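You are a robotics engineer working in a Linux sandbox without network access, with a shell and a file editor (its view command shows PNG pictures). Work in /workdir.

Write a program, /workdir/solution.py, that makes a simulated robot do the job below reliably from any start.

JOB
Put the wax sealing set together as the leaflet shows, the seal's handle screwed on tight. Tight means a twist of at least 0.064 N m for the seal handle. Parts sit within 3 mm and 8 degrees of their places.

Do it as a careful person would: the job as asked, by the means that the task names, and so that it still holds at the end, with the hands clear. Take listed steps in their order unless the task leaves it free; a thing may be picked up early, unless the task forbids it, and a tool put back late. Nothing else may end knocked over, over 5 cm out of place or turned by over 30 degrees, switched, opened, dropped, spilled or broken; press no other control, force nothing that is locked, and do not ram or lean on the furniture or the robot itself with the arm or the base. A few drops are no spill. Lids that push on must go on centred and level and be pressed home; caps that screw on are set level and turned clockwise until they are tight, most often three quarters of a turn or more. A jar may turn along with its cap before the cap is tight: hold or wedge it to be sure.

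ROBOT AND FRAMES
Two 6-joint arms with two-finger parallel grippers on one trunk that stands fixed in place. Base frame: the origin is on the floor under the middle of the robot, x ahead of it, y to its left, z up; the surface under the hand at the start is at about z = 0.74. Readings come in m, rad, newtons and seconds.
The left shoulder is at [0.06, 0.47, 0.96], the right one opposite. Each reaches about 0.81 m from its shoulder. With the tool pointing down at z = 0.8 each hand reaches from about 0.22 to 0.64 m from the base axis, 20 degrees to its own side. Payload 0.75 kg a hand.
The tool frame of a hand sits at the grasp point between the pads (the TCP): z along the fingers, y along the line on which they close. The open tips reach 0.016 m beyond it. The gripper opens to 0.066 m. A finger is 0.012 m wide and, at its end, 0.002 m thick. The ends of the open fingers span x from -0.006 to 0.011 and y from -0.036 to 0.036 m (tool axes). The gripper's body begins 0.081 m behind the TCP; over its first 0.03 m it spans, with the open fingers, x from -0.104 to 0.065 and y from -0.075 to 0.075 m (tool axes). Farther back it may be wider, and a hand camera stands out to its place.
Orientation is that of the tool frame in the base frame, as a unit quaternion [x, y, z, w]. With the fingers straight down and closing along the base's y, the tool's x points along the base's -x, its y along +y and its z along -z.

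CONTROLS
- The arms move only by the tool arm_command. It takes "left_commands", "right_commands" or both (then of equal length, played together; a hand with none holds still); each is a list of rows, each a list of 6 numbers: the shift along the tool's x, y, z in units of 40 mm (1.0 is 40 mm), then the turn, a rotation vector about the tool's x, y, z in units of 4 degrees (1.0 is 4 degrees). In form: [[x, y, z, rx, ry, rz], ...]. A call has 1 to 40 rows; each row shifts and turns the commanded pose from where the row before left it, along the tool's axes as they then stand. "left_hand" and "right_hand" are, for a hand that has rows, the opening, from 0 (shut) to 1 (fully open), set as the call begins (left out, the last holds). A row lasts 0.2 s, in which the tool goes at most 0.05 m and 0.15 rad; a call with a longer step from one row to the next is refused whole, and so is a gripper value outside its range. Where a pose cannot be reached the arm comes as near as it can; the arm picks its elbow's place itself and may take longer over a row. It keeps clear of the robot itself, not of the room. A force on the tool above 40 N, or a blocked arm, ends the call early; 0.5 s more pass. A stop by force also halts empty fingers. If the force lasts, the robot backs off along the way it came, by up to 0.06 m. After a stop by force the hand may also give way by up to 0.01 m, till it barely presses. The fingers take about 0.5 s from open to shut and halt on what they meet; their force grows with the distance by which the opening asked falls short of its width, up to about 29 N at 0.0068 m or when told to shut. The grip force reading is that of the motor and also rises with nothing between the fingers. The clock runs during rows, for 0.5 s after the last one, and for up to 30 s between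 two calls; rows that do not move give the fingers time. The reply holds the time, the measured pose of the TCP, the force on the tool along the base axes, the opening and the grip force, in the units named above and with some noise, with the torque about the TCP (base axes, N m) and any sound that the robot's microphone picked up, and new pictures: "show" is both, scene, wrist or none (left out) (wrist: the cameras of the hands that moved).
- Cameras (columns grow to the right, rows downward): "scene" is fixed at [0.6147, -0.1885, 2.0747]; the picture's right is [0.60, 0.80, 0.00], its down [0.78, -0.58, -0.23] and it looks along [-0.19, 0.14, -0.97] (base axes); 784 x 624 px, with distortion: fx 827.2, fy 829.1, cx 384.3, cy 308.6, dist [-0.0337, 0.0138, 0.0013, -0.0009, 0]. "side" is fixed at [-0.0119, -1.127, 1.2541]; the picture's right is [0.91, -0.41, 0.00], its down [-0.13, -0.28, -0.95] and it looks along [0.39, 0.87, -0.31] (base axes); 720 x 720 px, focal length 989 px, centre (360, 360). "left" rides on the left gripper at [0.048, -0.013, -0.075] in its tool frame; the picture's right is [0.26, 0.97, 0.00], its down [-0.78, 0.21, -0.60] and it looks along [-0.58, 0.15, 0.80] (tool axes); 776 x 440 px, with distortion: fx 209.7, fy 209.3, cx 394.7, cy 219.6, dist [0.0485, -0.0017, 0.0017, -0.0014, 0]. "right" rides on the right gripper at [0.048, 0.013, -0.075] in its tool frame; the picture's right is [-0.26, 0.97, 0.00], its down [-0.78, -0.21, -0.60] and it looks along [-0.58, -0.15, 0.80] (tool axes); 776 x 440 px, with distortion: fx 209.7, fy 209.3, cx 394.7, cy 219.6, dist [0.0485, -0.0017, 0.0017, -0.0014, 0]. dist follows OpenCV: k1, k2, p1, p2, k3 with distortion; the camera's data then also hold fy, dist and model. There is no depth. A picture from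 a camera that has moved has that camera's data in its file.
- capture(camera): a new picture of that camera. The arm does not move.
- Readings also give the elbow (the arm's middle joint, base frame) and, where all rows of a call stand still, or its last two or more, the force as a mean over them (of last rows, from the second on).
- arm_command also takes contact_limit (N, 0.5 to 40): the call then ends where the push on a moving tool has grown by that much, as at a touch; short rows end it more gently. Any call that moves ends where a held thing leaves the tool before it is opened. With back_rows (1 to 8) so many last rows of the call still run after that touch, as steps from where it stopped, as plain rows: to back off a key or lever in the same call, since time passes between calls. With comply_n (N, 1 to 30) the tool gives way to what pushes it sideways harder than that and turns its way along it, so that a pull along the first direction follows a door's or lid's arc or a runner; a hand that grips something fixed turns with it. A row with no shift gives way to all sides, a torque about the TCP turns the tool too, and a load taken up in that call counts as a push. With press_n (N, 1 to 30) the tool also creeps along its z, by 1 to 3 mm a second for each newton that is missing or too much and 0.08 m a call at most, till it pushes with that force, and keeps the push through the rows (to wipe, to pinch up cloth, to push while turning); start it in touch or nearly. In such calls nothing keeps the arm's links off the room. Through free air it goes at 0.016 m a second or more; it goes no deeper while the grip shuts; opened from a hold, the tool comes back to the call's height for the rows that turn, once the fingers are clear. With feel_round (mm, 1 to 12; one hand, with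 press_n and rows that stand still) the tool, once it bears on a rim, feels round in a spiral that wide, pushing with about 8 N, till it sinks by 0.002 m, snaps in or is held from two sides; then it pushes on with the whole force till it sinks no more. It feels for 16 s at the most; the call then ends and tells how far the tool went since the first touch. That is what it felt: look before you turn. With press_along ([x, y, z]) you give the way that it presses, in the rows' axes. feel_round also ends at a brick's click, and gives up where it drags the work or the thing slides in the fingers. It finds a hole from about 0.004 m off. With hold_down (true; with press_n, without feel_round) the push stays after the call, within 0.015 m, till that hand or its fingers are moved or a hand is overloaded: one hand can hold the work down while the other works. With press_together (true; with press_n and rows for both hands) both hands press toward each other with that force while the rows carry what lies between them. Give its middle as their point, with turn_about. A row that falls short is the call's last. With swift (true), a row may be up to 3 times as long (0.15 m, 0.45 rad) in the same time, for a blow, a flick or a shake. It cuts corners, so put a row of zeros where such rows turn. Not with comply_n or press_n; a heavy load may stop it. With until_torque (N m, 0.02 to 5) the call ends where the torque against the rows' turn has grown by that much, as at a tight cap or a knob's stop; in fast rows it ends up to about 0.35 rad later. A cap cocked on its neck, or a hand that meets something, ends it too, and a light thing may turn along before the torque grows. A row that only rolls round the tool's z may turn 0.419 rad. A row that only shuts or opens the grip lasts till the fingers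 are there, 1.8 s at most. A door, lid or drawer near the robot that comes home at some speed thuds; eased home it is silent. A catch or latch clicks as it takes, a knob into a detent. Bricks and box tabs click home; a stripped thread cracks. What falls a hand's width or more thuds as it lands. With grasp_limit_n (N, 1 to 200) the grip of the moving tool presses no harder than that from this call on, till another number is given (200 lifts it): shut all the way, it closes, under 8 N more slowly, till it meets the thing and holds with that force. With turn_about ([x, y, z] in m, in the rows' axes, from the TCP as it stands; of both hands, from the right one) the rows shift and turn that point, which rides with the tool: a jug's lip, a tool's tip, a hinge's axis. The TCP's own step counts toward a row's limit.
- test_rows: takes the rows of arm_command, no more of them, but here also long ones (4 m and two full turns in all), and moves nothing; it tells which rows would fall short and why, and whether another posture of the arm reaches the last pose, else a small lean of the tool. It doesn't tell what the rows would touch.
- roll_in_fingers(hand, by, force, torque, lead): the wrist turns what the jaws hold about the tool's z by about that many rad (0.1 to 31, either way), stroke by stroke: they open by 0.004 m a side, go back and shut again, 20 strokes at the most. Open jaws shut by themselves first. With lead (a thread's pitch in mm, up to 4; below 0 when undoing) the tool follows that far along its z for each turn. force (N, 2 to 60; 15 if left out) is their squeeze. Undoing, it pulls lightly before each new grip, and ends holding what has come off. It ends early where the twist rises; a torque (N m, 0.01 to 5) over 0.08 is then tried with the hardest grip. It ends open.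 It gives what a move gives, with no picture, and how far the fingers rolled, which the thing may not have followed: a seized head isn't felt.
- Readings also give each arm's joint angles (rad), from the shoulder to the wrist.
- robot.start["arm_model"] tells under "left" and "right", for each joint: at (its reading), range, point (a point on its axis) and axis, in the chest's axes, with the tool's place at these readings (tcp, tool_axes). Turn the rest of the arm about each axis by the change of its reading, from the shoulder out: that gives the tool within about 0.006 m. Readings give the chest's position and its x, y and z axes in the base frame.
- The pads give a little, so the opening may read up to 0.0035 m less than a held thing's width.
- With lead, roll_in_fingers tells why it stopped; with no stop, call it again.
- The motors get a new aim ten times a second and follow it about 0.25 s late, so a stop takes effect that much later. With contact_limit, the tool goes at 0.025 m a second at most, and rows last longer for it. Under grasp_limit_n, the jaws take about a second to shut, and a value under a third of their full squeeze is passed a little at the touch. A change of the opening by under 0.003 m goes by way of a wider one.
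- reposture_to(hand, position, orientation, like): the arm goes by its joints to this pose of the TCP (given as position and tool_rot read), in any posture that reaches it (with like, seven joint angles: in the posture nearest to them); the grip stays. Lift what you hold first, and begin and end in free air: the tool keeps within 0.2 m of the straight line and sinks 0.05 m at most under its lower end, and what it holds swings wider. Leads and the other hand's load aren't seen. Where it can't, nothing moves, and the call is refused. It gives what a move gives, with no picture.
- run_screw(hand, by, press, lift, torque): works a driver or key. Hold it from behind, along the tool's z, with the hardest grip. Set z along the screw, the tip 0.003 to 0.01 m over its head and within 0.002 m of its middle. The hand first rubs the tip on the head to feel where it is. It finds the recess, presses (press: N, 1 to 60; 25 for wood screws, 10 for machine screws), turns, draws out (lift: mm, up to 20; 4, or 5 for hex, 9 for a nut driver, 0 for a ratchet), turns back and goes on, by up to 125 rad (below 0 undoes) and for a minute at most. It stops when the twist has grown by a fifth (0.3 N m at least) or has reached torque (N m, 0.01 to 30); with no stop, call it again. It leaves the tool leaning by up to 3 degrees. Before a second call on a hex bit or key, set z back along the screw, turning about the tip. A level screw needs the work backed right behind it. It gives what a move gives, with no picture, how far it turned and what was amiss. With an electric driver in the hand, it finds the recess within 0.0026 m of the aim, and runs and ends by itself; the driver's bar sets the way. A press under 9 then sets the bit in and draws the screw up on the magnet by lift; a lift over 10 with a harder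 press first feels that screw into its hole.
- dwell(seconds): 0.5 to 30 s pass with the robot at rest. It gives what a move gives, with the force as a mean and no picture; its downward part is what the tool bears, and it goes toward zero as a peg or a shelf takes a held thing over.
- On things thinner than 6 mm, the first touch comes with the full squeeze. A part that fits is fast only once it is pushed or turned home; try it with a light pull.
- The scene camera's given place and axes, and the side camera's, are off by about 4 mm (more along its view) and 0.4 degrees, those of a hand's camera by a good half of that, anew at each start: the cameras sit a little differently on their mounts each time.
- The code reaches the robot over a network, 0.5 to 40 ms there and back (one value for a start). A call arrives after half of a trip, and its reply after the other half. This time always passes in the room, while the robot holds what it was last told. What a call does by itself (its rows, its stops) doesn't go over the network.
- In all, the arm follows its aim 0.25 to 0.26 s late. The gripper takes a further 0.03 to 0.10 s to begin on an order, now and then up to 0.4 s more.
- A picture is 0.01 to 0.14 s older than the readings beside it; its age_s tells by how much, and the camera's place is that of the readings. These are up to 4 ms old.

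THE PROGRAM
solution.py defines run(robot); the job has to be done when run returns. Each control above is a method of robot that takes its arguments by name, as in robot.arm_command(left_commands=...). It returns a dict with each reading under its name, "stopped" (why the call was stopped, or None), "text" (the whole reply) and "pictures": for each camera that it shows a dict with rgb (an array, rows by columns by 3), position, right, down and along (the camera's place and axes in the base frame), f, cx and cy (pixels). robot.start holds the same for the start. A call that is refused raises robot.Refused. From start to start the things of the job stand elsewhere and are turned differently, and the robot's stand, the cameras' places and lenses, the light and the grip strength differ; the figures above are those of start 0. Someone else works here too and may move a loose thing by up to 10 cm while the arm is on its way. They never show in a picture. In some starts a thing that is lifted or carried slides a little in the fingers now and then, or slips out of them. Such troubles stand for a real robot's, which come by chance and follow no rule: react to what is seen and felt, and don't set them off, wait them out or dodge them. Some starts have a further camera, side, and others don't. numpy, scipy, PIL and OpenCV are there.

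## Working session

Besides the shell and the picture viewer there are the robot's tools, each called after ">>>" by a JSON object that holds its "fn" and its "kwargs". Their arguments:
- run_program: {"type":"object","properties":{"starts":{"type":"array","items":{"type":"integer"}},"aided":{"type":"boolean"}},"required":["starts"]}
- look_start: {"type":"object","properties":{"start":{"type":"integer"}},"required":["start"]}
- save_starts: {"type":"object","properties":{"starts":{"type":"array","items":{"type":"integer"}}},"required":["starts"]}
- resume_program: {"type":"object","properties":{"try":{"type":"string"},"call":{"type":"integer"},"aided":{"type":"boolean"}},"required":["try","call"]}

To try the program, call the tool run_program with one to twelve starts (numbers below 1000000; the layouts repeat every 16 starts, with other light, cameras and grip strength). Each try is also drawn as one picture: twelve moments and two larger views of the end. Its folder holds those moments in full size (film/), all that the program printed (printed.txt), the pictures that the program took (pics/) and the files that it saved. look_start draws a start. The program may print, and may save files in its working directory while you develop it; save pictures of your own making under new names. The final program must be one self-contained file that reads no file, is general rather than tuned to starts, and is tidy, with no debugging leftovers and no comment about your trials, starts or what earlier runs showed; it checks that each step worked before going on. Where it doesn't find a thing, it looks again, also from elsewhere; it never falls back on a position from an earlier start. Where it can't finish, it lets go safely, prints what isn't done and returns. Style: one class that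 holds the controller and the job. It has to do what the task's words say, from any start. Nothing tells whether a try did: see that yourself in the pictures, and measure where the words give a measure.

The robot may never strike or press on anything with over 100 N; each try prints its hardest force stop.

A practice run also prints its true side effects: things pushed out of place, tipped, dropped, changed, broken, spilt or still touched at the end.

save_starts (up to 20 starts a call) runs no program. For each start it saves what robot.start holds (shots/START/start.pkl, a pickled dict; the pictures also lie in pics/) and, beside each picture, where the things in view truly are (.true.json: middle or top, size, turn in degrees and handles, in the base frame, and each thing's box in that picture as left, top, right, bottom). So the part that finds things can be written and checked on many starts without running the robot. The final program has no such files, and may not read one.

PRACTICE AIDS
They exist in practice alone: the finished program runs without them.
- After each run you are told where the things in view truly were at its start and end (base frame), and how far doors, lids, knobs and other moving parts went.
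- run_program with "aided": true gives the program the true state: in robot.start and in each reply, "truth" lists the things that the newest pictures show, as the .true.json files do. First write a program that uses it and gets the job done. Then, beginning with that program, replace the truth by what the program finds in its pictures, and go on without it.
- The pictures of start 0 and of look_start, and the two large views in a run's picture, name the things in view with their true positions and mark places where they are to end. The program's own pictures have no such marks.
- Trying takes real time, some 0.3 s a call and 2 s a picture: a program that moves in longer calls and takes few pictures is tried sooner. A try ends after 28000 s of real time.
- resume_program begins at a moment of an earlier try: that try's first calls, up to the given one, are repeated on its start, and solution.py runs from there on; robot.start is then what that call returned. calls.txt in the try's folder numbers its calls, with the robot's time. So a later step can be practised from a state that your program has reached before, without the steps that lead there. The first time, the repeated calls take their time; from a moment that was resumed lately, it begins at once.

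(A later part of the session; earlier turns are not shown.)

```bash
cd /workdir; cat src/e_hand.py src/f_job.py
```

```text
    # -------------------------------------------------------------- taking and putting

    def blindness(self, hand, T, point):
        """A cost for the seated spoon's standing between a point and the camera of a hand at T."""
        if not self.seated("spoon"):
            return 0.0
        sight = point + np.linspace(0.3, 1, 12)[:, None] * (apply(T, MOUNTS[hand][:3, 3]) - point)
        return 3 * max(0, 1 + depth_in(SHAPES["spoon"], apply(inv(self.where("spoon")), sight)).max() / 0.024)

    def plan(self, name, start, ends):
        """The easiest hand, grasp and end for taking a part from start (None: as it is held) to one of the ends."""
        kind, obstacles, cramps = PARTS[name], self.obstacles(name), {}
        hands, grasps, widths, costs = SIDES, kind.grasps, kind.widths, kind.costs
        if start is None:
            hands, grasps = [self.parent[name]], inv(self.local[name])[None]
            widths, costs = [self.width(hands[0])], 0
        elif tilt_of(start) > 30 * DEG:
            costs = np.where(widths > STUD, costs, np.inf)

        def cramp(T, width):
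            key = (np.round(T, 3) + 0).tobytes(), width
            if key not in cramps:
                room = self.room(T, width, obstacles)
                cramps[key] = np.inf if room < -2.5 * MM else max(0, 1 - room / (2 * MM)) ** 2
            return cramps[key]

        best = SimpleNamespace(cost=np.inf)
        for hand, turn in product(hands, [pose()] if start is None else labellings(name, start)):
            strains = costs + self.strain(hand, ends[:, None] @ grasps, 0.06 * (start is not None))
            if start is not None:
                strains = strains + self.strain(hand, start @ turn @ grasps, 0.06)
            for end, k in zip(*np.unravel_index(np.argsort(strains, None), strains.shape)):
                cost = strains[end, k]
                if cost >= best.cost:
                    break
                if start is not None:
                    cost += cramp(start @ turn @ grasps[k], widths[k] + PLAY)
                if cost < best.cost:
                    cost += cramp(ends[end] @ grasps[k], widths[k] + RELEASE)
                    cost += (name != "spoon") * self.blindness(hand, ends[end] @ grasps[k], ends[end, :3, 3])
                if cost < best.cost:
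                    best = SimpleNamespace(cost=cost, hand=hand, grasp=grasps[k], width=widths[k], end=end, turn=turn)
        return best

    def plan_stopover(self, name, start, rests=None):
        """The easiest plan by way of a place on the bare table, where the part is set down and taken anew."""
        rests, turns = rests or LOOKS[name].rests[:2], inv(PARTS[name].seats[0]) @ PARTS[name].seats
        others, ground = cKDTree(self.obstacles(name)[:, :2]), cKDTree(self.ground[:, :2])
        middle = self.ground[np.abs(self.ground[:, 1]) < 0.25]
        best, tried = SimpleNamespace(cost=np.inf), 0
        for point in self.rng.permutation(np.repeat(middle, 4, 0)):
            place = flat(*point, self.rng.uniform(0, 2 * np.pi)) @ rests[tried % len(rests)]
            skin = apply(place, SHAPES[name].skin)[:, :2]
            if tried >= 30 * len(rests) + 150 / len(turns):
                break
            if others.query(skin)[0].min() > 0.012 and ground.query(skin)[0].max() < 0.025:
                tried += 1
                plan = self.plan(name, start, place @ turns)
                if plan.cost < best.cost:
                    plan.place = place @ turns[plan.end]
                    onward = self.plan(name, place, self.where("board") @ PARTS[name].seats).cost
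                    plan.cost += min(onward, 50) if start is None or tilt_of(start) > 10 * DEG else onward
                    plan.cost += WOBBLY * (name in PILLARS and tilt_of(place) < DEG)
                    best = min(best, plan, key=lambda plan: plan.cost)
        return best

    def holds(self, hand, name):
        return self.width(hand) > 0.5 * MM and np.abs(self.width(hand) + MM - PARTS[name].widths).min() < 0.005

    def take(self, name, plan):
        """Picks a part up, and checks by the fingers' width and a picture that the hand has it.

        Gives False, with the hand still clear, if a closer look shows that the plan does not fit.
        """
        self.relabel(name, plan.turn)
        hand, grasp, planned = plan.hand, plan.grasp, self.where(name) @ plan.grasp

        def goal(height=0.0):
            return raised(self.where(name) @ grasp, height)

        def plan_fits():
            self.look(hand, name)
            return norm(gap(planned, goal()) * [1, 1, 1, 0.06, 0.06, 0.06]) < 0.012

        over = apply(self.where(name), SHAPES[name].skin)[:, 2].max() - apply(goal(), TIP)[2]
        self.park(OTHER[hand])
        self.travel(hand, goal(over + 0.03), JAW)
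        self.loosen(name, spread((0.5, 0.5, 0), (0, 0, 1)))
        if not plan_fits():
            return False
        self.glide(hand, goal(over + 0.008), still=1, **{hand + "_hand": min((plan.width + PLAY) / JAW, 1.0)})
        if not plan_fits():
            return False
        self.glide(hand, goal(0.004), 0.006)
        self.look(hand)
        self.settle(hand, goal(), across=0.8, height=1.3)
        if norm(self.miss(hand, goal(), TIP)[:3]) > 0.008:
            raise RuntimeError(f"the {hand} hand does not get to the {name}")
        holder = self.parent[name]
        self.attach(name, hand)
        self.fumbles = 0
        if holder:
            self.loosen(holder, spread((2, 2, 0), (0, 0, 1.5)))
        self.grip(hand, 0)
        self.local[name][1, 3] -= apply(self.local[name] @ grasp, TIP)[1]
        self.loosen(name, spread(1, 2.5))
        if not self.holds(hand, name):
            raise self.loss("missed by the fingers", name)
        self.glide(hand, raised(self.where(hand), 0.02), 0.006)
        self.look(hand, name)
        return True

    def offset_under(self, name):
        """Half of how far the tops of the parts that this one fits onto stand off their places on the board."""
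        tops = [apply(self.local[other], SHAPES[other].high * UP) - PARTS[other].seats[0, :3, 3]
                for other in UNDER.get(name, ())]
        return np.mean(tops or [0 * UP], 0) * [0.5, 0.5, 0]

    def sink(self, hand, goal, point, entry, across):
        """Lowers a held part in small steps, only while it is in line, until it is down or something bears it."""
        owed, free = 0.0, (self.lag[hand].copy(), self.friction[hand].copy())
        for _ in range(26):
            miss = self.miss(hand, goal, point)
            height = -miss[2]
            if height < -0.7 * MM:
                break
            lined = norm(miss[:2]) < across * MM or height < entry - 1.5 * MM
            miss = 0.7 * miss
            miss[2] = -2.2 * MM if lined else min(0, entry + 2 * MM - height)
            self.creep(hand, miss, point)
            went = height + self.miss(hand, goal, point)[2]
            owed = max(0, owed - miss[2] - went) * (1 if went < MM and height - went < entry + 2 * MM else 0.5)
            if owed < 2 * MM:
                free = self.lag[hand].copy(), self.friction[hand].copy()
            borne = height < 0.8 * MM or self.reply[hand + "_contact_force"][2] > 7
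            if owed > 9 * MM or (went < 0.3 * MM and owed > 3 * MM and borne):
                break
        self.lag[hand], self.friction[hand] = free

    def put(self, name, parent, seat):
        """Sets the held part on a seat in the parent's frame, trying again where it catches, and lets go."""
        hand, needed = self.parent[name], [name, parent] if parent else []
        entry, across = (PARTS[name].entry, 0.6) if parent else (0.0, 3)
        aside, short = 0 * UP, PARTS[name].short

        def goal(height=0.0):
            shift = aside + self.offset_under(name) if parent else aside
            return raised(self.where(parent) @ pose(shift) @ seat, height) @ inv(self.local[name])

        def mark():
            return apply(self.local[name], PARTS[name].mark)

        def check(doubt=NO_DOUBT):
            """Looks, and gives the part's height over its seat."""
            self.loosen(name, doubt)
            self.look(hand, *needed, wanted=[name])
            return -self.miss(hand, goal(), mark())[2]

        self.park(OTHER[hand])
        self.travel(hand, goal(entry + 0.018))
        height = check(spread(0.5, 1.5))
        for aside in np.r_[np.zeros((2, 3)), circle(0.8 * MM, 0, 4)]:
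            if height < entry + 0.003:
                self.glide(hand, raised(self.where(hand), entry + 0.01 - height), 0.005)
                check(spread(0.3, 0.7))
            if self.strain(hand, goal(entry + 0.003)) == np.inf:
                raise RuntimeError(f"the {name} does not reach its place as it is held")
            self.glide(hand, goal(entry + 0.008), 0.005)
            check()
            self.settle(hand, goal(entry + 0.003), mark(), across)
            check()
            for _ in range(2):
                self.sink(hand, goal(short), mark(), entry, across)
                height = check(spread(0.5, 1))
                if not 2.1 * MM < height < entry - 1.5 * MM:
                    break
            down = height < max(2.1 * MM, entry / 2.5)
            if down or not parent:
                break
        if height > entry + (-1.5 * MM if parent and name in RODS else 0.007):
            raise RuntimeError(f"the {name} does not come down to its place")
        self.follow(hand, [self.joints[hand]])
        self.release(name, parent)
        if down and parent:
            self.local[name] = flat(*seat[:3, 3], yaw_of(self.local[name]))
        self.grip(hand, self.width(hand) + RELEASE)
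        self.lift_clear(hand, name)
        self.look(hand, name)

    def release(self, name, parent):
        """Takes a part to have left the hand."""
        self.attach(name, parent)
        self.loosen(name, spread(1, 2))
        self.left_at[name] = self.where(name)[:3, 3]

    def lift_clear(self, hand, name):
        top = apply(self.where(name), SHAPES[name].skin)[:, 2].max()
        height = max(0.02, top + 0.015 - apply(self.where(hand), TIP)[2])
        self.lag[hand] = SAG.copy()
        self.glide(hand, raised(self.where(hand), height), 0.008, still=1)

    def set_down(self, name):
        """Puts a held part on the bare table: the way it rests there, or else the way it hangs in the hand."""
        hanging = pointing(0 * UP, 0, 0) @ self.local[name]
        lowest = min(0, apply(hanging, SHAPES[name].skin)[:, 2].min())
        for rests in (None, [raised(hanging, 0.004 - lowest)]):
            if (plan := self.plan_stopover(name, None, rests)).cost < np.inf:
                return self.put(name, None, plan.place)
        raise RuntimeError(f"there is no place to set the {name} down")

    # -------------------------------------------------------------- screwing

    def plan_strokes(self):
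        """The hand, its grasp and its azimuths, in clockwise order, for the widest stroke about the handle."""
        at, obstacles, options = self.where("handle")[:3, 3], self.obstacles("handle"), []
        for hand, lean in product(SIDES, np.arange(0, 56, 5) * DEG):
            grasp = pointing(KNOB, 0, lean) @ pose(TIP - PAD)
            azimuths = bearing(hand, at) + np.arange(90, -91, -5) * DEG
            poses = np.array([flat(*at, azimuth) @ grasp for azimuth in azimuths])
            clear = [self.room(T, STROKE_OPENING, obstacles) > 0 for T in poses]
            free = (self.strain(hand, poses, 0.17) < AWKWARD) & clear
            for run in np.split(azimuths[free], np.flatnonzero(np.diff(np.flatnonzero(free)) > 1) + 1):
                options.append((len(run) * (np.cos(lean) - 0.3), hand, grasp, run))
        _, hand, grasp, azimuths = max(options, key=lambda option: option[0])
        if len(azimuths) < 7:
            raise RuntimeError("no hand can turn the handle")
        return hand, grasp, azimuths

    def stroke(self, hand, steps, stride):
        """Grips the handle and turns it clockwise by steps of 5 degrees; gives whether it gets firm.

        The hand bears down until the fingers are open, so that it cannot lift the head out of its shallow pocket.
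        """
        start, axis, lag = self.where(hand), pose(self.where("handle")[:3, 3]), self.lag[hand].copy()
        self.grip(hand, 0)
        if not self.holds(hand, "handle"):
            raise RuntimeError("the fingers have missed the handle")
        made, twist, push = 0, 0.0, PRESS
        while made < steps and twist < FIRM_TWIST:
            turns = range(made, min(steps, made + (stride if twist < FIRM_TWIST / 2 else 1)) + 1)
            goals = np.array([axis @ flat(0, 0, 0, -5 * DEG * k) @ inv(axis) @ start for k in turns])
            since, *path = self.readings_for(hand, goals)
            self.follow(hand, path, push=push, since=since)
            push = np.clip(push + 0.3 * (PRESS - self.reply[hand + "_contact_force"][2]), PRESS, 3 * PRESS)
            made, T = turns[-1], self.where(hand)
            twist = -forward(hand, self.joints[hand])[0][:3, 2] @ self.reply[hand + "_ft_torque"] - ROLL_FRICTION
            if twist < FIRM_TWIST / 2:
                miss = self.miss(hand, goals[-1], PAD) * [1, 1, 0, 1, 1, 1]
                self.lag[hand] += 0.6 * np.linalg.solve(jacobian(hand, self.joints[hand], apply(T, PAD)), miss)
        self.turned += 5 * DEG * made
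        self.lag[hand] = lag
        self.follow(hand, [self.joints[hand]], push=push - PRESS + 1)
        self.grip(hand, STROKE_OPENING)
        return twist >= FIRM_TWIST

    def screw(self):
        """Turns the handle down stroke by stroke, until two strokes in a row find it firm on the head."""
        hand, grasp, azimuths = self.plan_strokes()
        firm = 0

        def goal(azimuth):
            return flat(*self.where("handle")[:3, 3], azimuth) @ grasp

        self.park(OTHER[hand])
        self.travel(hand, raised(goal(azimuths[0]), 0.04), STROKE_OPENING)
        self.look(hand, "handle", "board")
        self.glide(hand, raised(goal(azimuths[0]), 0.003), 0.006)
        self.look(hand, "handle", "board")
        ahead = azimuths
        while not self.tight:
            if not self.seated("handle") or not self.seated("head"):
                raise RuntimeError("the seal has left its place")
            if firm > 3 or self.turned > 14 * np.pi:
                raise RuntimeError("the handle does not screw down")
            self.settle(hand, goal(ahead[0]), PAD, across=1, height=3, turn=2)
            board, low = self.where("board"), self.local["handle"][2, 3] < HANDLE_HOME + 1.9 * MM
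            firm = firm + 1 if self.stroke(hand, len(ahead) - 1, 1 if firm else 2 if low else 3) else 0
            self.loosen("handle", spread((0.4, 0.4, 0.7), 0.5))
            self.loosen("board", spread((1.5, 1.5, 0), (0, 0, 3)))
            ahead = azimuths[len(azimuths) // 3:][:9] if firm else azimuths
            now = np.argmin([norm(gap(self.where(hand), goal(azimuth))[3:]) for azimuth in azimuths])
            shares = np.linspace(0, 1, int(abs(ahead[0] - azimuths[now]) / (6 * DEG)) + 3)[1:]
            back = [raised(goal(azimuths[now] + s * (ahead[0] - azimuths[now])), 0.03 * s * (1 - s)) for s in shares]
            self.follow(hand, [self.readings_for(hand, T) for T in back], 1)
            self.look(hand, "handle", "board")
            firm += wrap(yaw_of(board) - yaw_of(self.where("board"))) > 5 * DEG
            self.tight = firm >= 2 and (self.local["handle"][2, 3] < HANDLE_HOME + 1.9 * MM or self.turned > 7 * np.pi)
        self.lift_clear(hand, "handle")
        self.doubted = set(PARTS)

    # -------------------------------------------------------------- the job

    def seated(self, name):
        """Whether a part is believed to sit in its place on the board."""
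        if name in self.lost or self.parent[name] != "board":
            return False
        kind = PARTS[name]
        off = inv(kind.seats[0]) @ self.local[name]
        lowest = HANDLE_HOME - kind.seats[0, 2, 3] if name == "handle" else 0
        return (norm(off[:2, 3]) < 3.2 * MM and lowest - 3 * MM < off[2, 3] < 2.4 * MM and tilt_of(off) < 4 * DEG
                and (kind.turns < 20 * DEG or abs(wrap(yaw_of(off), kind.turns)) < 6 * DEG))

    def undone(self):
        """The parts that are not in their places, in the leaflet's order; the farthest pillar goes first."""
        if "board" not in self.local:
            return list(PARTS)
        board = self.where("board")
        pillars = sorted(PILLARS, key=lambda name: -(board @ PARTS[name].seats[0])[0, 3])
        return [name for name in ("tealight", *pillars, "ring", "spoon", "head", "handle") if not self.seated(name)]

    def fit(self, name):
        """Brings a part to its place on the board, or a stage nearer where no hand can do that in one go."""
        seats = PARTS[name].seats
        if self.parent[name] not in SIDES:
            plan = self.plan(name, self.where(name), self.where("board") @ seats)
            if plan.cost > 2.5 and (stopover := self.plan_stopover(name, self.where(name))).cost + 0.5 < plan.cost:
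                if self.take(name, stopover):
                    self.put(name, None, stopover.place)
                return
            if plan.cost == np.inf:
                raise self.loss("out of the hands' reach", name)
            if not self.take(name, plan):
                return
        plan = self.plan(name, None, self.where("board") @ seats)
        if plan.cost == np.inf or self.fumbles >= 2:
            return self.set_down(name)
        self.put(name, "board", seats[plan.end])
        if name == "handle":
            self.turned, self.tight = 0.0, False
        elif self.seated(name):
            self.suppose(name, "board", flat(*seats[0, :3, 3], yaw_of(self.local[name])), spread((0.4, 0.4, 0.15), 0.7))

    def inspect(self):
        """Looks the work over, from both sides if need be; a part that plainly is not in its place counts as lost.

        A part that another one covers is judged by that one.
        """
        unseen = {name for name in self.doubted if self.seated(name) and not (name in COVER and self.seated(COVER[name]))}
        for name in unseen:
            self.loosen(name, spread((0.5, 0.5, 0.1), 1))
        self.doubted = set()
        for hand in SIDES:
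            if unseen and self.view_from(hand, raised(self.where("board"), 0.03)[:3, 3], 0.09):
                unseen -= set(self.look(hand, "board", wanted=unseen))
        self.lost |= unseen & self.doubted
        self.doubted = set()

    def recover(self):
        """After a failed step: frees the hands of what they do not really hold, lifts them, and looks anew."""
        for hand in SIDES:
            self.failed_at[hand].append(self.where(hand))
            self.lag[hand] = SAG.copy()
            if (name := self.held(hand)) and not self.holds(hand, name):
                self.release(name, None)
                self.lost.add(name)
            elif name:
                self.lost.discard(name)
                self.fumbles += 1
            if not self.held(hand) and self.width(hand) < JAW - RELEASE:
                self.grip(hand, self.width(hand) + RELEASE)
            if (height := TABLE + 0.11 - apply(self.where(hand), TIP)[2]) > 0:
                self.glide(hand, raised(self.where(hand), height), 0.01)
        self.survey()

    def advance(self):
        """Does the next thing that the job needs."""
        undone = self.undone()
        if self.lost:
            self.survey()
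        elif hands := [hand for hand in SIDES if hand not in self.aligned]:
            self.align(hands[0])
        elif spare := [name for name in map(self.held, SIDES) if name and name not in undone[:1]]:
            self.set_down(spare[0])
        elif self.doubted and not any(map(self.held, SIDES)):
            self.inspect()
        elif undone:
            self.fit(undone[0])
        else:
            self.screw()

    def run(self):
        """Goes on step by step until the job is done, or until the troubles are too many or repeat."""
        failed, troubles = False, []
        for _ in range(60):
            done = self.tight and not (failed or self.lost or self.doubted or self.undone())
            if done or len(troubles) > 12 or troubles[-4:] == troubles[-1:] * 4 != []:
                break
            try:
                self.recover() if failed else self.advance()
                failed = False
            except (RuntimeError, ValueError, self.robot.Refused) as trouble:
                print("Step failed:", trouble)
                failed, troubles = True, troubles + [str(trouble)]
        self.finish()

    def finish(self):
        """Lets go of what is still held, takes the hands away and tells what is not done."""
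        for hand in SIDES:
            try:
                if name := self.held(hand):
                    self.set_down(name)
                self.park(hand)
            except (RuntimeError, ValueError, self.robot.Refused) as trouble:
                print(f"The {hand} hand could not withdraw:", trouble)
        undone = self.undone() + ["tightening the handle"] * (not self.tight)
        print("Not done: " + ", ".join(undone) if undone else "The set is together and the handle is tight.")


def run(robot):
    Assembler(robot).run()
```

```bash
cd /workdir; cat src/c_move.py src/d_find.py
```

```text
    # -------------------------------------------------------------- moving

    def send(self, hand, aims, still=0, **options):
        """Plays joint aims as rows."""
        rows, T = [], forward(hand, self.aim[hand])[0]
        for q in aims:
            U = forward(hand, q)[0]
            step = gap(T, U)
            count = int(max(norm(step[:3]) / 0.045, norm(step[3:]) / 0.14)) + 1
            for _ in range(count):
                rows.append((np.r_[step[:3] @ T[:3, :3] / 0.04, step[3:] @ T[:3, :3] / (4 * DEG)] / count).tolist())
                T = nudge(T, step / count)
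            self.aim[hand] = q
        rows += [[0.0] * 6] * still
        for start in range(0, len(rows), 40):
            self.take_reply(self.robot.arm_command(**{hand + "_commands": rows[start:start + 40]}, **options))
            if why := self.reply["stopped"]:
                self.anchor(hand)
                raise RuntimeError(why)

    def take_reply(self, reply):
        self.reply = reply
        for hand in SIDES:
            self.note_joints(hand, self.read_joints(hand))

    def anchor(self, hand):
        """After a stop the commanded pose is unknown: commands the pose where the arm stands."""
        self.aim[hand] = self.joints[hand] + self.lag[hand]
        T = forward(hand, self.aim[hand])[0]
        self.take_reply(self.robot.reposture_to(hand=hand, position=T[:3, 3].tolist(),
                                                orientation=Rotation.from_matrix(T[:3, :3]).as_quat().tolist()))

    def follow(self, hand, path, still=0, push=0.0, since=None, **options):
        """Goes through these joint readings, leading each joint by its friction, and pushing down by so many newtons.

        A first row takes up the friction, where the arm stands or at the readings since. With a push the shoulder
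        is led up only where it plainly has to rise. Without one, the lag and the shoulder's friction are learned
        from where the arm comes to rest.
        """
        aims, last = [], self.joints[hand] if since is None else since
        for q in path:
            change = q - last + np.array([0, 0.25e-3, 0, 0, 0, 0]) * push
            self.way[hand] = np.where(np.abs(change) > 2e-4, np.sign(change), self.way[hand])
            load = push * jacobian(hand, q, apply(forward(hand, q)[0], TIP))[2]
            lead = self.lag[hand] + self.friction[hand] * self.way[hand] - load / STIFFNESS
            aims += [last + lead] * (len(path) > 1 and not aims) + [q + lead]
            last = q
        self.send(hand, aims, still, **options)
        if not push:
            short = 0.8 * (last - self.joints[hand])
            friction, way = self.friction[hand], self.way[hand]
            wider = np.clip(friction[1] + short[1] * way[1] / 2, 0.01, 0.028) - friction[1]
            friction[1] += wider
            short[1] -= wider * way[1]
            self.lag[hand] = np.clip(self.lag[hand] + short, SAG - MOST_LAG, SAG + MOST_LAG)

    def readings_for(self, hand, T):
        """What the joints read when the tool truly is at T."""
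        return backward(hand, T @ inv(self.local[hand])) - self.offset[hand]

    def glide(self, hand, goal, pace=0.015, **options):
        """Takes the tool along a straight line, by pace a row."""
        T = self.where(hand)
        step = gap(T, goal)
        count = int(max(norm(step[:3]), 0.2 * norm(step[3:])) / pace) + 1
        shares = np.arange(1, count + 1) / count
        self.follow(hand, [self.within_reach(hand, nudge(T, step * share)) for share in shares], **options)

    def miss(self, hand, goal, point):
        """The step that takes a point of the tool to where it is with the tool at goal."""
        return gap(self.where(hand) @ pose(point), goal @ pose(point))

    def creep(self, hand, miss, point):
        """One small step by miss at a point of the tool, sparing the shoulder a reversal where it can."""
        weights = 1 / np.array([0.3 * MM] * 2 + [1.5 * MM] + [0.5 * DEG] * 3)
        q = self.joints[hand]
        J = jacobian(hand, q + self.offset[hand], apply(self.where(hand), point)) * weights[:, None]
        for _ in range(2):
            step = np.linalg.solve(J.T @ J + np.eye(6) / 0.02 ** 2, J.T @ (miss * weights))
            J = J * ((step * self.way[hand] > 0) | (np.abs(step) > 0.3 * FRICTION))
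        if step[2] < 0 and q[2] + step[2] < STRETCHED:
            raise RuntimeError(f"the {hand} arm is at the end of its reach")
        self.follow(hand, [q + step])

    def settle(self, hand, goal, point=TIP, across=0.6, height=2.0, turn=1.0):
        """Creeps until a point of the tool is within these bounds (mm, degrees) of its place at goal, or is blocked."""
        for _ in range(8):
            miss = self.miss(hand, goal, point)
            if miss[2] < -5 * MM and self.reply[hand + "_contact_force"][2] > 12:
                break
            if norm(miss[:2]) < across * MM and abs(miss[2]) < height * MM and norm(miss[3:]) < turn * DEG:
                break
            self.creep(hand, 0.7 * miss, point)

    def grip(self, hand, width):
        """Opens or shuts the fingers to a width."""
        self.send(hand, [], 4, **{hand + "_hand": float(np.clip(width / JAW, 0, 1))})

    # -------------------------------------------------------------- keeping clear

    def held(self, hand):
        return next((name for name in self.parts() if self.parent[name] == hand), None)

    def obstacles(self, *without):
        """Points on everything that stands on the table."""
        skins = [apply(self.where(name), SHAPES[name].skin) for name in self.parts()
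                 if name not in without and self.parent[name] not in SIDES]
        return np.concatenate([self.clutter, *skins])

    def room(self, T, width, obstacles):
        """How far the hand at T keeps from the obstacles, the table and the leaflet, beyond a margin."""
        corners = np.concatenate([both_fingers(FINGER, width).reshape(-1, 3), HOUSING.reshape(-1, 3)])
        points = apply(T, corners)
        behind = (self.leaflet - points[:, 0]) * np.cos(LEAFLET_LEAN) + (points[:, 2] - TABLE) * np.sin(LEAFLET_LEAN)
        room = np.min(np.minimum(points[:, 2] - TABLE, behind - 4 * MM) - 0.06 * norm(corners - TIP))
        near = apply(inv(T), obstacles[norm(obstacles - T[:3, 3]) < 0.2])
        return min(room, np.min(-depth_in_hand(near, width) - 0.06 * norm(near - TIP), initial=1.0))

    def travel(self, hand, goal, width=None):
        """Goes up, over and down to goal, as low as is safe for the hand and what it holds."""
        name, obstacles = self.held(hand), self.obstacles()
        start, wide = self.where(hand), max(self.width(hand), width or 0)

        def clear(q):
            T = forward(hand, q + self.offset[hand])[0]
            room = self.room(T, wide, obstacles)
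            if name:
                U = T @ self.local[name]
                room = min(room, apply(U, SHAPES[name].skin)[:, 2].min() - TABLE - 0.01,
                           -depth_in(SHAPES[name], apply(inv(U), obstacles)).max())
            return room

        ways = []
        for level in min(start[2, 3], goal[2, 3]) + np.arange(0, 0.2, 0.012):
            ends = [self.within_reach(hand, raised(T, max(0, level - T[2, 3]))) for T in (start, goal)]
            count = int(np.max(np.abs(ends[1] - ends[0]) / [0.04, 0.04, 0.08, 0.1, 0.1, 0.13])) + 2
            ways.append((min(map(clear, np.linspace(*ends, 2 * count))), level, ends, count))
            if ways[-1][0] > CLEARANCE:
                break
        _, level, path, count = max(ways, key=lambda way: way[0])
        if level > start[2, 3] + 0.003:
            self.glide(hand, raised(start, level - start[2, 3]))
        opening = {} if width is None else {hand + "_hand": min(width / JAW, 1.0)}
        ease = np.sin(np.linspace(0, np.pi / 2, int(1.3 * count) + 1)[1:]) ** 2
        self.follow(hand, path[0] + ease[:, None] * (path[-1] - path[0]), 1, **opening)
        if level > goal[2, 3] + 0.003:
            self.glide(hand, goal, still=1)

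    def within_reach(self, hand, T):
        """The joint readings for T, drawn in toward the shoulder if the arm would be stretched."""
        out = (T[:3, 3] - HAND * T[:3, 2] - shoulder(hand)) * [1, 1, 0]
        for _ in range(30):
            q = self.readings_for(hand, T)
            if q[2] >= STRETCHED:
                break
            T = nudge(T, np.r_[-0.002 * unit(out), 0, 0, 0])
        return q

    def strain(self, hand, T, margin=0.0):
        """How awkward poses are for an arm; infinite out of reach.

        Those near the trunk or within margin of a joint's end count heavily, and those like one at which a step
        failed count somewhat.
        """
        q = self.readings_for(hand, T)
        strain = (np.maximum([0, 0, 1, 0, 0.6, 0] - q, 0) ** 2 @ [0, 0, 6, 0, 3, 0] + q ** 2 @ [0, 0, 0, 0.25, 0, 0.06]
                  + 1.5 * (np.pi - tilt_of(T)) ** 2)
        for U in self.failed_at[hand]:
            alike = np.clip((T[..., :3, :3] * U[:3, :3]).sum((-1, -2)) - 2.5, 0, None)
            strain = strain + 3 * alike * (norm(T[..., :2, 3] - U[:2, 3]) < 0.04)
        slack = np.minimum((q - LOW) * [1, 1, 1, 1, 2, 1], 10 * (HIGH - q)).min(-1)
        cramped = (slack < margin) | (norm(T[..., :2, 3] - HAND * T[..., :2, 2]) < TRUNK)
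        return np.where(slack < 0, np.inf, strain + AWKWARD * cramped)

    def park(self, hand, ahead=0.26):
        """Takes a hand out of the other's way and out of the scene camera's view of the work."""
        tip = (0.38, 0.3 * SIDES[hand], 0.87) if self.held(hand) else (ahead, (0.72 - ahead) * SIDES[hand], 0.97)
        goal = pointing(tip, (ahead - 0.22) * SIDES[hand], 0)
        if norm(self.where(hand)[:3, 3] - goal[:3, 3]) > 0.06:
            self.travel(hand, goal)

    def view_from(self, hand, point, distance):
        """Brings a hand's camera to bear on a point about that far beyond the fingertips; gives whether it could."""
        self.park(OTHER[hand])
        obstacles = self.obstacles()
        for away, lean in product(distance + np.array([0, 0.04, 0.08]), np.arange(5, 60, 5) * DEG):
            T = pointing(point, bearing(hand, point), lean) @ pose((-0.02, 0, -away))
            if self.strain(hand, T) < np.inf and self.room(T, JAW, obstacles) > 0.03:
                self.travel(hand, T, None if self.held(hand) else JAW)
                return True
        return False

    # -------------------------------------------------------------- finding things

    def riders(self, name):
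        return [other for other in self.parts() if self.parent[other] == name]

    def fit_at(self, view, name, T, doubt):
        """Fits a thing that rests near T to the picture; None if too little of it would show."""
        back = inv(self.where(view.camera))
        turn, rows = np.kron(np.eye(2), back[:3, :3]), self.edges_of(view, name, T)
        if len(rows) >= 12:
            return locate(view, back @ T, rows, turn @ doubt @ turn.T, self.rng)

    def rate(self, view, top, name, T, doubt=RESTING):
        """How well a thing at T fits the picture by its edges and its colour, from 0 to 1."""
        fit = self.fit_at(view, name, T, doubt)
        if fit is None or fit.share < (FOUND if view.camera == "scene" else PLAIN * FAINT.get(name, 1)):
            return 0.0
        T, look = self.where(view.camera) @ fit.pose, LOOKS[name]
        pixels = np.rint(project(top, apply(inv(top.given) @ T, look.patches))).astype(int)
        column, row = np.clip(pixels, 0, np.array(EXTENT) - 1).T
        patches = apply(T, look.patches)
        if any(depth_in(SHAPES[other], apply(inv(self.where(other)), patches)).max() > -MM
               for other in set(self.parts()) - self.lost - {name}):
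            return 0.0
        misses = sum(other == name and norm(at - patches.mean(0)[:2]) < 0.015 for other, at in self.missed)
        return fit.share ** 2 * np.sqrt(tinted(top.colours[row, column], look.tint).mean()) * 0.75 ** misses

    def come_to_rest(self, name, T, eye):
        """How a part that shows from eye as if it lay on the table at T lies on the things there, if any."""
        others = [(SHAPES[other], inv(self.where(other))) for other in set(self.parts()) - self.lost - {name}
                  if norm(self.where(other)[:3, 3] - T[:3, 3]) < 0.2]
        centre, heights = LOOKS[name].patches.mean(0), np.arange(0, 76, 2) * MM
        ray = eye - apply(T, centre)
        for step in range(4):
            skin, middle = apply(T, SHAPES[name].skin), apply(T, centre)
            columns = skin[:, None] * [1, 1, 0] + (TABLE + heights[:, None] + 2 * MM) * UP
            solid = np.zeros(columns.shape[:2], bool)
            for body, back in others:
                solid |= depth_in(body, apply(back, columns)) > MM
            if not step and not solid.any():
                return None
            floor, arms = TABLE + (solid * (heights + 4 * MM)).max(1), (skin - middle)[:, [1, 0]] * [1, -1]
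            lift, *tilts = linprog([1] + [MM] * 4, -np.c_[np.ones(len(skin)), arms, -arms], skin[:, 2] - floor,
                                   bounds=[(None, None)] + [(0, 0.25)] * 4).x
            turn = rot((tilts[0] - tilts[2], tilts[1] - tilts[3], 0))
            T = pose(middle + lift * ray / ray[2], turn) @ pose(-middle) @ T
        return T

    def odds(self, name, T):
        """How likely a thing is to be at T: near where it left the hand, or else not far from the board."""
        at = apply(T, LOOKS[name].patches.mean(0))[:2]
        if name in self.left_at:
            return np.interp(norm(at - self.left_at[name][:2]), (0.12, 0.3), (1.6, 0))
        away = 0 if name == "board" or "board" in self.lost else norm(at - self.where("board")[:2, 3])
        return np.interp(away, (0.3, 0.42), (1, 0.5))

    def resting_places(self, view, top, name):
        """Where a thing may lie, on the table or on other things, as odds, parent, pose and doubt.

        Only a hand's camera is near enough to tell a toppled head from one that stands.
        """
        for rest in LOOKS[name].rests[:1 if name == "head" and view.camera == "scene" else None]:
            doubt = RESTING + (tilt_of(rest) > DEG) * spread(0.5, 1) + (tilt_of(rest) > 1) * spread((3, 3, 0), 0)
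            places = likely_places(top, name, rest, CORNER[0] if name == "board" else self.leaflet)
            if name in RODS and name in self.left_at and tilt_of(rest) < DEG:
                places = standing_places(view, inv(self.where(view.camera)), name, self.left_at[name], self.leaflet)
            for T in places:
                if name == "board" and self.riders(name) and T[:3, 0] @ self.where(name)[:3, 0] < 0:
                    T = T @ flat(0, 0, 0, np.pi)
                odds = self.odds(name, T) * (0.85 if name == "head" and tilt_of(rest) > DEG else 1)
                if odds and name in PARTS and (U := self.come_to_rest(name, T, top.given[:3, 3])) is not None:
                    yield 0.6 * odds, None, U, doubt + spread((1, 1, 3), 4)
                    odds *= 0.5
                if odds:
                    yield odds, None, T, doubt

    def own_places(self, name):
        """The places made for a part that it may be in, or have tipped from, given like resting places."""
        if name in PILLARS and "rack" not in self.lost:
            for hole in RACK_HOLES:
                yield 1.7, "rack", hole, spread(0.4, 0.7)
        if name in self.left_at and norm((self.where("board") @ PARTS[name].seats[0])[:3, 3] - self.left_at[name]) < 0.04:
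            seat, yaw = PARTS[name].seats[0], yaw_of(self.relative(name, "board")[0])
            for turn in range(0, 360, 4 if name == "spoon" else 360):
                yield 1.3, "board", flat(*seat[:3, 3], yaw + turn * DEG), spread(1, 2)
            for turn in range(-30, 31, 5) if name == "spoon" else ():
                yield 1.2, None, self.where("board") @ seat @ flat(0, 0, 0, turn * DEG) @ TIPPED_SPOON, spread(2, 4)

    def spot(self, view, top, name):
        """Seeks a thing anywhere on the table and takes it into the belief; gives whether it is found."""
        merit = 0.3 if name in self.lost else max(0.3, 1.3 * self.rate(view, top, name, self.where(name)))
        rated = [(odds * self.rate(view, top, name, self.where(parent) @ T, RESTING if parent else doubt),
                  parent, T, doubt)
                 for odds, parent, T, doubt in [*self.own_places(name), *self.resting_places(view, top, name)]]
        score, parent, T, doubt = max(rated, key=lambda place: place[0], default=[0] * 4)
        if score <= merit:
            return False
        self.suppose(name, parent, T, doubt + (parent is None) * spread((30, 30, 0), (0, 0, 20)))
        if parent == "board":
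            self.doubted.add(name)
        elif parent is None:
            fit = self.fit_at(view, name, T, doubt)
            self.correct(name, view.camera, fit.pose, fit.information)
            self.loosen(name, 0.3 * doubt)
        if name == "head":
            self.turn_head(view)
        return True

    def map_table(self, top):
        """Notes the other things on the table, and the table's own extent."""
        points = on_table(*np.meshgrid(*map(np.arange, EXTENT)))
        bare = (tinted(cv2.blur(top.colours, (3, 3)), BARE) > 0.3) & (points[..., 0] < self.leaflet - 0.004)
        bare = cv2.morphologyEx(np.uint8(bare & (top.masked == 0)), cv2.MORPH_OPEN, np.ones((5, 5)))
        regions = cv2.findContours(bare, cv2.RETR_EXTERNAL, cv2.CHAIN_APPROX_SIMPLE)[0]
        table = cv2.fillConvexPoly(0 * bare, cv2.convexHull(max(regions, key=cv2.contourArea)), 1)
        inside = cv2.distanceTransform(table, cv2.DIST_L2, 3) * GRAIN
        for name in set(self.parts()) - self.lost:
            mask_hull(top, apply(inv(top.given) @ self.where(name), SHAPES[name].skin), 4)
        other = np.uint8((inside > 0.01) & (bare == 0) & (top.masked == 0))
        other = cv2.morphologyEx(other, cv2.MORPH_OPEN, np.ones((5, 5)))
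        self.clutter = lifted(points[::3, ::3][other[::3, ::3] > 0], top.given[:3, 3], 0.024)
        self.ground = points[::10, ::10][inside[::10, ::10] > 0.035]

    def review(self, camera):
        """Checks the loose things against a new picture and seeks those that are lost or have moved."""
        view = self.capture(camera)
        seen = self.take_in(view)
        top = overhead(view, self.where(view.camera))
        for name in LOOKS:
            moved = (camera == "scene" and name not in [*seen, *self.left_at] and self.parent.get(name, name) is None
                     and len(self.edges_of(view, name)) > 20)
            if (name in self.lost or moved) and self.spot(view, top, name):
                self.lost.discard(name)
                if name == "board" and camera == "scene" and not len(self.ground):
                    self.leaflet = leaflet_foot(top, self.where(name))
        if camera == "scene" and "board" not in self.lost and not any(map(self.held, SIDES)):
            self.map_table(top)

    def search_near(self, hand, x, y):
        """Seeks the lost things about a point on the table with a hand's camera."""
        point = np.array([x, y, TABLE])
        if self.lost and self.view_from(hand, point - 0.06 * heading(bearing(hand, point)), 0.16):
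            self.review(hand)

    def survey(self):
        """Finds what is lost: where a hand last had it, with the scene camera, with the arms elsewhere, and all over."""
        for x, y, _ in [self.left_at[name] for name in sorted(self.lost & set(self.left_at))]:
            for hand in sorted(SIDES, key=lambda hand: -SIDES[hand] * y):
                self.search_near(hand, x, y)
        for ahead in (0.26, 0.12):
            for hand in SIDES:
                self.park(hand, ahead)
            self.review("scene")
            if not self.lost:
                return
            self.left_at = {name: at for name, at in self.left_at.items() if name not in self.lost}
        for behind, y in product((0.08, 0.2), (0.24, 0.08, -0.08, -0.24)):
            self.search_near("left" if y > 0 else "right", self.leaflet - behind, y)
        if self.lost:
            raise RuntimeError("cannot find: " + ", ".join(sorted(self.lost)))

    def align(self, hand):
        """Learns an arm's errors from what its camera shows of the board and the rack."""
        seen = []
        for name, distance in [("board", 0.13), ("rack", 0.1), ("board", 0.18), ("rack", 0.16)]:
            if len(seen) < 2 and self.view_from(hand, self.where(name)[:3, 3], distance):
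                seen += {name} & set(self.look(hand))
        if not seen:
            raise RuntimeError(f"the {hand} hand's camera does not find the board")
        self.aligned.add(hand)
```

```bash
cd /workdir; cat mk.sh; cat exp/log.py exp/truth.py; cat ed.py; cat brief.py snap.py
```

```text
#!/bin/sh
cd /workdir; cat src/*.py exp/truth.py exp/log.py "$@" > solution.py; python -m py_compile solution.py


# ---- development logging
import pickle,functools,time,copy,traceback,builtins
np.set_printoptions(precision=1,suppress=True,linewidth=200)
LOG=open('log.txt','w'); DEPTH=[0]; NP=[0]; CALLS=[0]; REC=[]; NOTES=[]; T0=time.time(); SIM=[0]
def say(*a): builtins.print(' '*DEPTH[0]+' '.join(map(str,a)),file=LOG,flush=True)
def print(*a): builtins.print(*a,f'[P{NP[0]}]'); say('PRINT',*a)
def mmdeg(g): return np.array(g)*([1e3]*3+[57.3]*3)
def short(a):
    if isinstance(a,np.ndarray) and a.shape==(4,4): return str(a[:3,3]*1e3)+f'/{np.degrees(yaw_of(a)):.0f}/{np.degrees(tilt_of(a)):.0f}'
    if isinstance(a,np.ndarray): return str(a*1e3) if a.size<7 else f'..{len(a)}'
    if isinstance(a,float): return f'{a:.4g}'
    if isinstance(a,dict): return ' '.join(f'{k}={short(v)}' for k,v in a.items())
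    if isinstance(a,SimpleNamespace): return '..' if hasattr(a,'rgb') else short(vars(a))
    if isinstance(a,(list,tuple)): return '..' if len(a)>3 else ','.join(map(short,a))
    return str(a)
def traced(name):
    f=getattr(Assembler,name)
    def g(s,*a,**k):
        say(f'>{name}',*map(short,a),short(k),f'#{CALLS[0]} t{SIM[0]:.0f}/{time.time()-T0:.0f}'); DEPTH[0]+=1
        try: r=f(s,*a,**k)
        finally: DEPTH[0]-=1
        if r is not None: say(f'<{name}',short(r))
        return r
    setattr(Assembler,name,g)
def overlay(A,view,k=2):
    im=cv2.resize(view.rgb,None,fx=k,fy=k,interpolation=cv2.INTER_CUBIC); back=inv(A.where(view.camera))
    for n in A.parts():
        for p in project(view,apply(back@A.where(n),A.edges_of(view,n)[::2,0])): cv2.circle(im,tuple(np.int32(((p+.5)*k-.5)*16)),12,(0,255,255),-1,cv2.LINE_AA,4)
    return im if view.camera=='scene' else im[::-1,::-1]
class Spy:
    def __init__(s,r): s.r=r; s.start=r.start; s.truth=None; s.Refused=r.Refused
    def __getattr__(s,n):
        def f(**k):
            rep=getattr(s.r,n)(**k); CALLS[0]+=1; SIM[0]=rep.get('time',SIM[0])
            if rep.get('truth'): s.truth=rep['truth']
            if rep.get('stopped'): say('STOPPED',rep['stopped'])
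            for l in rep['text'].split('\n'):
                if l.strip() and not l.startswith(('time','left_','right_','chest','truth','left joints allow','right joints allow')) and n!='capture': say('TEXT',l[:300])
            return rep
        return f
_take_in=Assembler.take_in; _measure=Assembler.measure; _accept=Assembler.accept; _send=Assembler.send; _creep=Assembler.creep; _spot=Assembler.spot; _follow=Assembler.follow; _plan=Assembler.plan; _init=Assembler.__init__; _finish=Assembler.finish
def tag(name): return name[:3]+(name[-1] if name[-1].isdigit() else "")
def measure(s,view,name,rows,extra=NO_DOUBT):
    r=_measure(s,view,name,rows,extra); NOTES.append((f'{tag(name)}/{len(rows)}:' if extra is NO_DOUBT else '+')+f'{r.share*100:.0f}'); return r
def accept(s,view,name,fit):
    d=gap(s.relative(name,view.camera)[0],fit.pose); _accept(s,view,name,fit)
    if norm(d[:3])>2.5*MM or fit.extra.any(): NOTES.append(f'({norm(d[:3])*1e3:.0f}mm{"W" if fit.extra.any() else ""})')
def state_of(s):
    state={k:copy.deepcopy(v) for k,v in vars(s).items() if k not in('robot','view','reply')}; state['reply']={k:v for k,v in s.reply.items() if k!='pictures'}; return state
def brief(T): return f'{T[:3,3]*1e3} ax{np.degrees(T[:2,2])} yaw{np.degrees(yaw_of(T)):.1f}'
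def take_in(s,view,needed=()):
    NP[0]+=1
    pickle.dump((state_of(s),{**{k:(cv2.imencode('.png',v)[1] if k in('rgb','masked') else v) for k,v in vars(view).items() if k not in('tones','maps')},'needed':needed,'truth':s.robot.truth}),open(f'p{NP[0]:03d}.pkl','wb'))
    r=_take_in(s,view,needed)
    say(f'P{NP[0]} #{CALLS[0]}',' '.join(NOTES).replace(' +','+').replace(' (','(')); NOTES.clear()
    h=view.camera.split()[0]; n=s.held(h) if h in SIDES else None
    if n: say('  held',n,brief(s.local[n]),'on board',brief(inv(s.where('board'))@s.where(n)),'w',s.width(h))
    for n in needed:
        if s.parent[n]=='board': say('  ',n,'on board',brief(s.local[n]),f'board {brief(s.where("board"))}' if n=='handle' else '')
    return r
def send(s,hand,aims,*a,**k):
    try: return _send(s,hand,aims,*a,**k)
    finally: REC.append((CALLS[0],hand,s.aim[hand].copy(),s.joints[hand].copy(),{k:v for k,v in s.reply.items() if k.startswith(hand)}))
def creep(s,hand,miss,point,*a,**k):
    p=apply(s.where(hand),point); r=_creep(s,hand,miss,point,*a,**k); R=s.reply
    say('c',miss[:3]*1e3,'went',(apply(s.where(hand),point)-p)*1e3,'F',np.array(R[hand+'_contact_force'])); return r
def follow(s,hand,path,still=0,push=0.,**k):
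    _follow(s,hand,path,still,push,**k)
    if push:
        R=s.reply; T=forward(hand,s.joints[hand])[0]
        say('s',mmdeg(gap(T@pose(PAD),forward(hand,path[-1])[0]@pose(PAD))),'Fz',R[hand+'_contact_force'][2],'Tz %.0f'%(np.array(R[hand+'_ft_torque'])@T[:3,2]*1e3),'w',R[hand+'_grip_width'])
def spot(s,view,top,name):
    r=_spot(s,view,top,name); say('spot',name,r and (s.parent[name],brief(s.where(name)))); return r
def plan(s,name,start,ends):
    r=_plan(s,name,start,ends)
    if DEPTH[0]<2: say('plan',name,short(r))
    return r
def init(s,robot): _init(s,Spy(robot))
def finish(s):
    _finish(s); pickle.dump(REC,open('log.pkl','wb')); pickle.dump(state_of(s),open('end.pkl','wb')); say('END',SIM[0],time.time()-T0)
Assembler.measure=measure; Assembler.accept=accept; Assembler.take_in=take_in; Assembler.send=send; Assembler.creep=creep; Assembler.spot=spot; Assembler.follow=follow; Assembler.plan=plan; Assembler.__init__=init; Assembler.finish=finish
for n in 'take put sink settle screw plan_stopover plan_strokes survey fit stroke anchor recover align inspect set_down travel'.split(): traced(n)
_advance=Assembler.advance
def advance(s):
    if SIM[0]>CAP: s.finish(); raise SystemExit('time cap')
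    if s.doubted: say('doubted',sorted(s.doubted))
    _advance(s)
Assembler.advance=advance
_run=run; CAP=1700
def run(robot):
    try: _run(robot)
    except SystemExit: print('CAP')

NAMES={'sealing set board':'board','tealight':'tealight','stove pillar':'pillar','stove ring':'ring','melting spoon':'spoon','square seal head':'head','seal handle':'handle','pillar rack':'rack'}
def world(truth,raw=False):
    W={}; k=0
    for t in truth:
        n=NAMES.get(t['name'])
        if not n: continue
        T=flat(*t['centre'][:2],t['foot_top_z'][0],np.radians(t['yaw']))
        if n=='spoon': T[2,3]=0.755; T=T@pose((-0.0395,0,0))@pose(axes=rot((0,6.5*DEG,0)))
        if n=='pillar': k+=1; n=f'pillar {k}'; T[2,3]=.7447
        W[n]=(flat(*t['centre'],np.radians(t['yaw'])),t['tilt']) if raw else T
    return W
def seed(A,truth,noise=0,rng=None):
    for n,T in world(truth).items():
        if noise: T=nudge(T,rng.normal(size=6)*[noise*MM,noise*MM,0,0,0,noise*DEG])
        A.suppose(n,None,T,spread((2.5,2.5,.4 if n=='spoon' or n in PILLARS else .05),(1,1,3) if n=='spoon' else (.5,.5,1) if n in PILLARS else (.02,.02,3)))
G,S,B,C,D,H,J=['/workdir/src/'+x for x in('a_geo.py','a_scene.py','b_belief.py','c_move.py','d_find.py','e_hand.py','f_job.py')]
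def sub(f,a,b,n=1):
    s=open(f).read(); assert s.count(a)>=1,(f,a); assert n==0 or s.count(a)==n,(f,a,s.count(a)); open(f,'w').write(s.replace(a,b))
def between(f,a,b,new):
    s=open(f).read(); i=s.index(a); j=s.index(b,i) if b else len(s); open(f,'w').write(s[:i]+new+s[j:])
import sys,re,glob
for d in sys.argv[1:]:
  for f in sorted(glob.glob(f'runs/{d}*/log.txt')):
    out=[]
    for l in open(f):
        s=l.strip(); t=re.search(r' t(\d+)/',s)
        if s.startswith('>fit'): w=s.split(); out.append(f' {w[1][:3]}{w[2] if w[2].isdigit() else ""}@{t[1]}')
        elif s.startswith('>take') and 'hand=' in s: out.append(re.search(r'hand=(.)',s)[1]+str(180-int(re.search(r'grasp=\[[^\]]*\]/-?\d+/(\d+)',s)[1])))
        elif s.startswith('<take False'): out.append('*')
        elif s.startswith('>put') and 'None' in s: out.append('_T')
        elif s.startswith('>sink'): out.append('.')
        elif s.startswith('<settle False'): out.append('~')
        elif s.startswith('>screw'): out.append(f' screw@{t[1]}')
        elif s.startswith('<plan_strokes'): out.append(s[14]+str(180-int(s.split('/')[-1].split(',')[0]))+'x'+s.split('..')[-1]+':')
        elif s.startswith('<stroke'): out.append('F' if 'True' in s else '-')
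        elif s.startswith('>inspect'): out.append(' I')
        elif s.startswith('doubted'): out.append(' ?'+','.join(x[:3] for x in eval(s[8:])) if len(s)<60 else '')
        elif s.startswith('>survey'): out.append(' S')
        elif s.startswith('PRINT Step'): out.append(' !'+s[19:][-24:]+'!')
        elif s.startswith('END'): out.append(' END '+s.split()[1].split('.')[0])
    print(f.split('/')[1].replace('start',''),''.join(out))
from dev import *
def snap(run,n):
    st,v=pickle.load(open(glob.glob(f'/workdir/runs/{run}*')[0]+f'/p{n:03d}.pkl','rb'))
    A=Assembler.__new__(Assembler); vars(A).update({'failed_at':{'left':[],'right':[]},'left_at':{},'fumbles':0,**st})
    v=dict(v); v['rgb']=cv2.imdecode(v['rgb'],1); v['masked']=cv2.imdecode(v['masked'],0)
    view=SimpleNamespace(**v,tones=cv2.GaussianBlur(v['rgb'].astype(np.float32),(0,0),.6),maps={})
    return A,view
def truth_line(view,names):
    return '; '.join(f"{NAMES[t['name']]} {np.array(t['centre'])*1e3} y{t['yaw']:.0f} t{t['tilt']}" for t in view.truth or [] if NAMES.get(t['name']) in names)
if __name__=='__main__':
    run=sys.argv[1]; ims=[]; ns=[int(a) for a in sys.argv[2:] if a.isdigit()]; names=[a for a in sys.argv[2:] if not a.isdigit()]
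    for n in ns:
        A,view=snap(run,n); A.take_in(view,view.needed); print(n,truth_line(view,names))
        im=draw(A,view,2,None,False); 
        im=im[100:800,300:1250] if view.camera!='scene' else cv2.resize(im,(950,700),interpolation=cv2.INTER_AREA)
        ims.append(cv2.resize(im,None,fx=.66,fy=.66,interpolation=cv2.INTER_AREA) if len(ns)>2 else im)
    sheet(ims,2,labels=ns)
```

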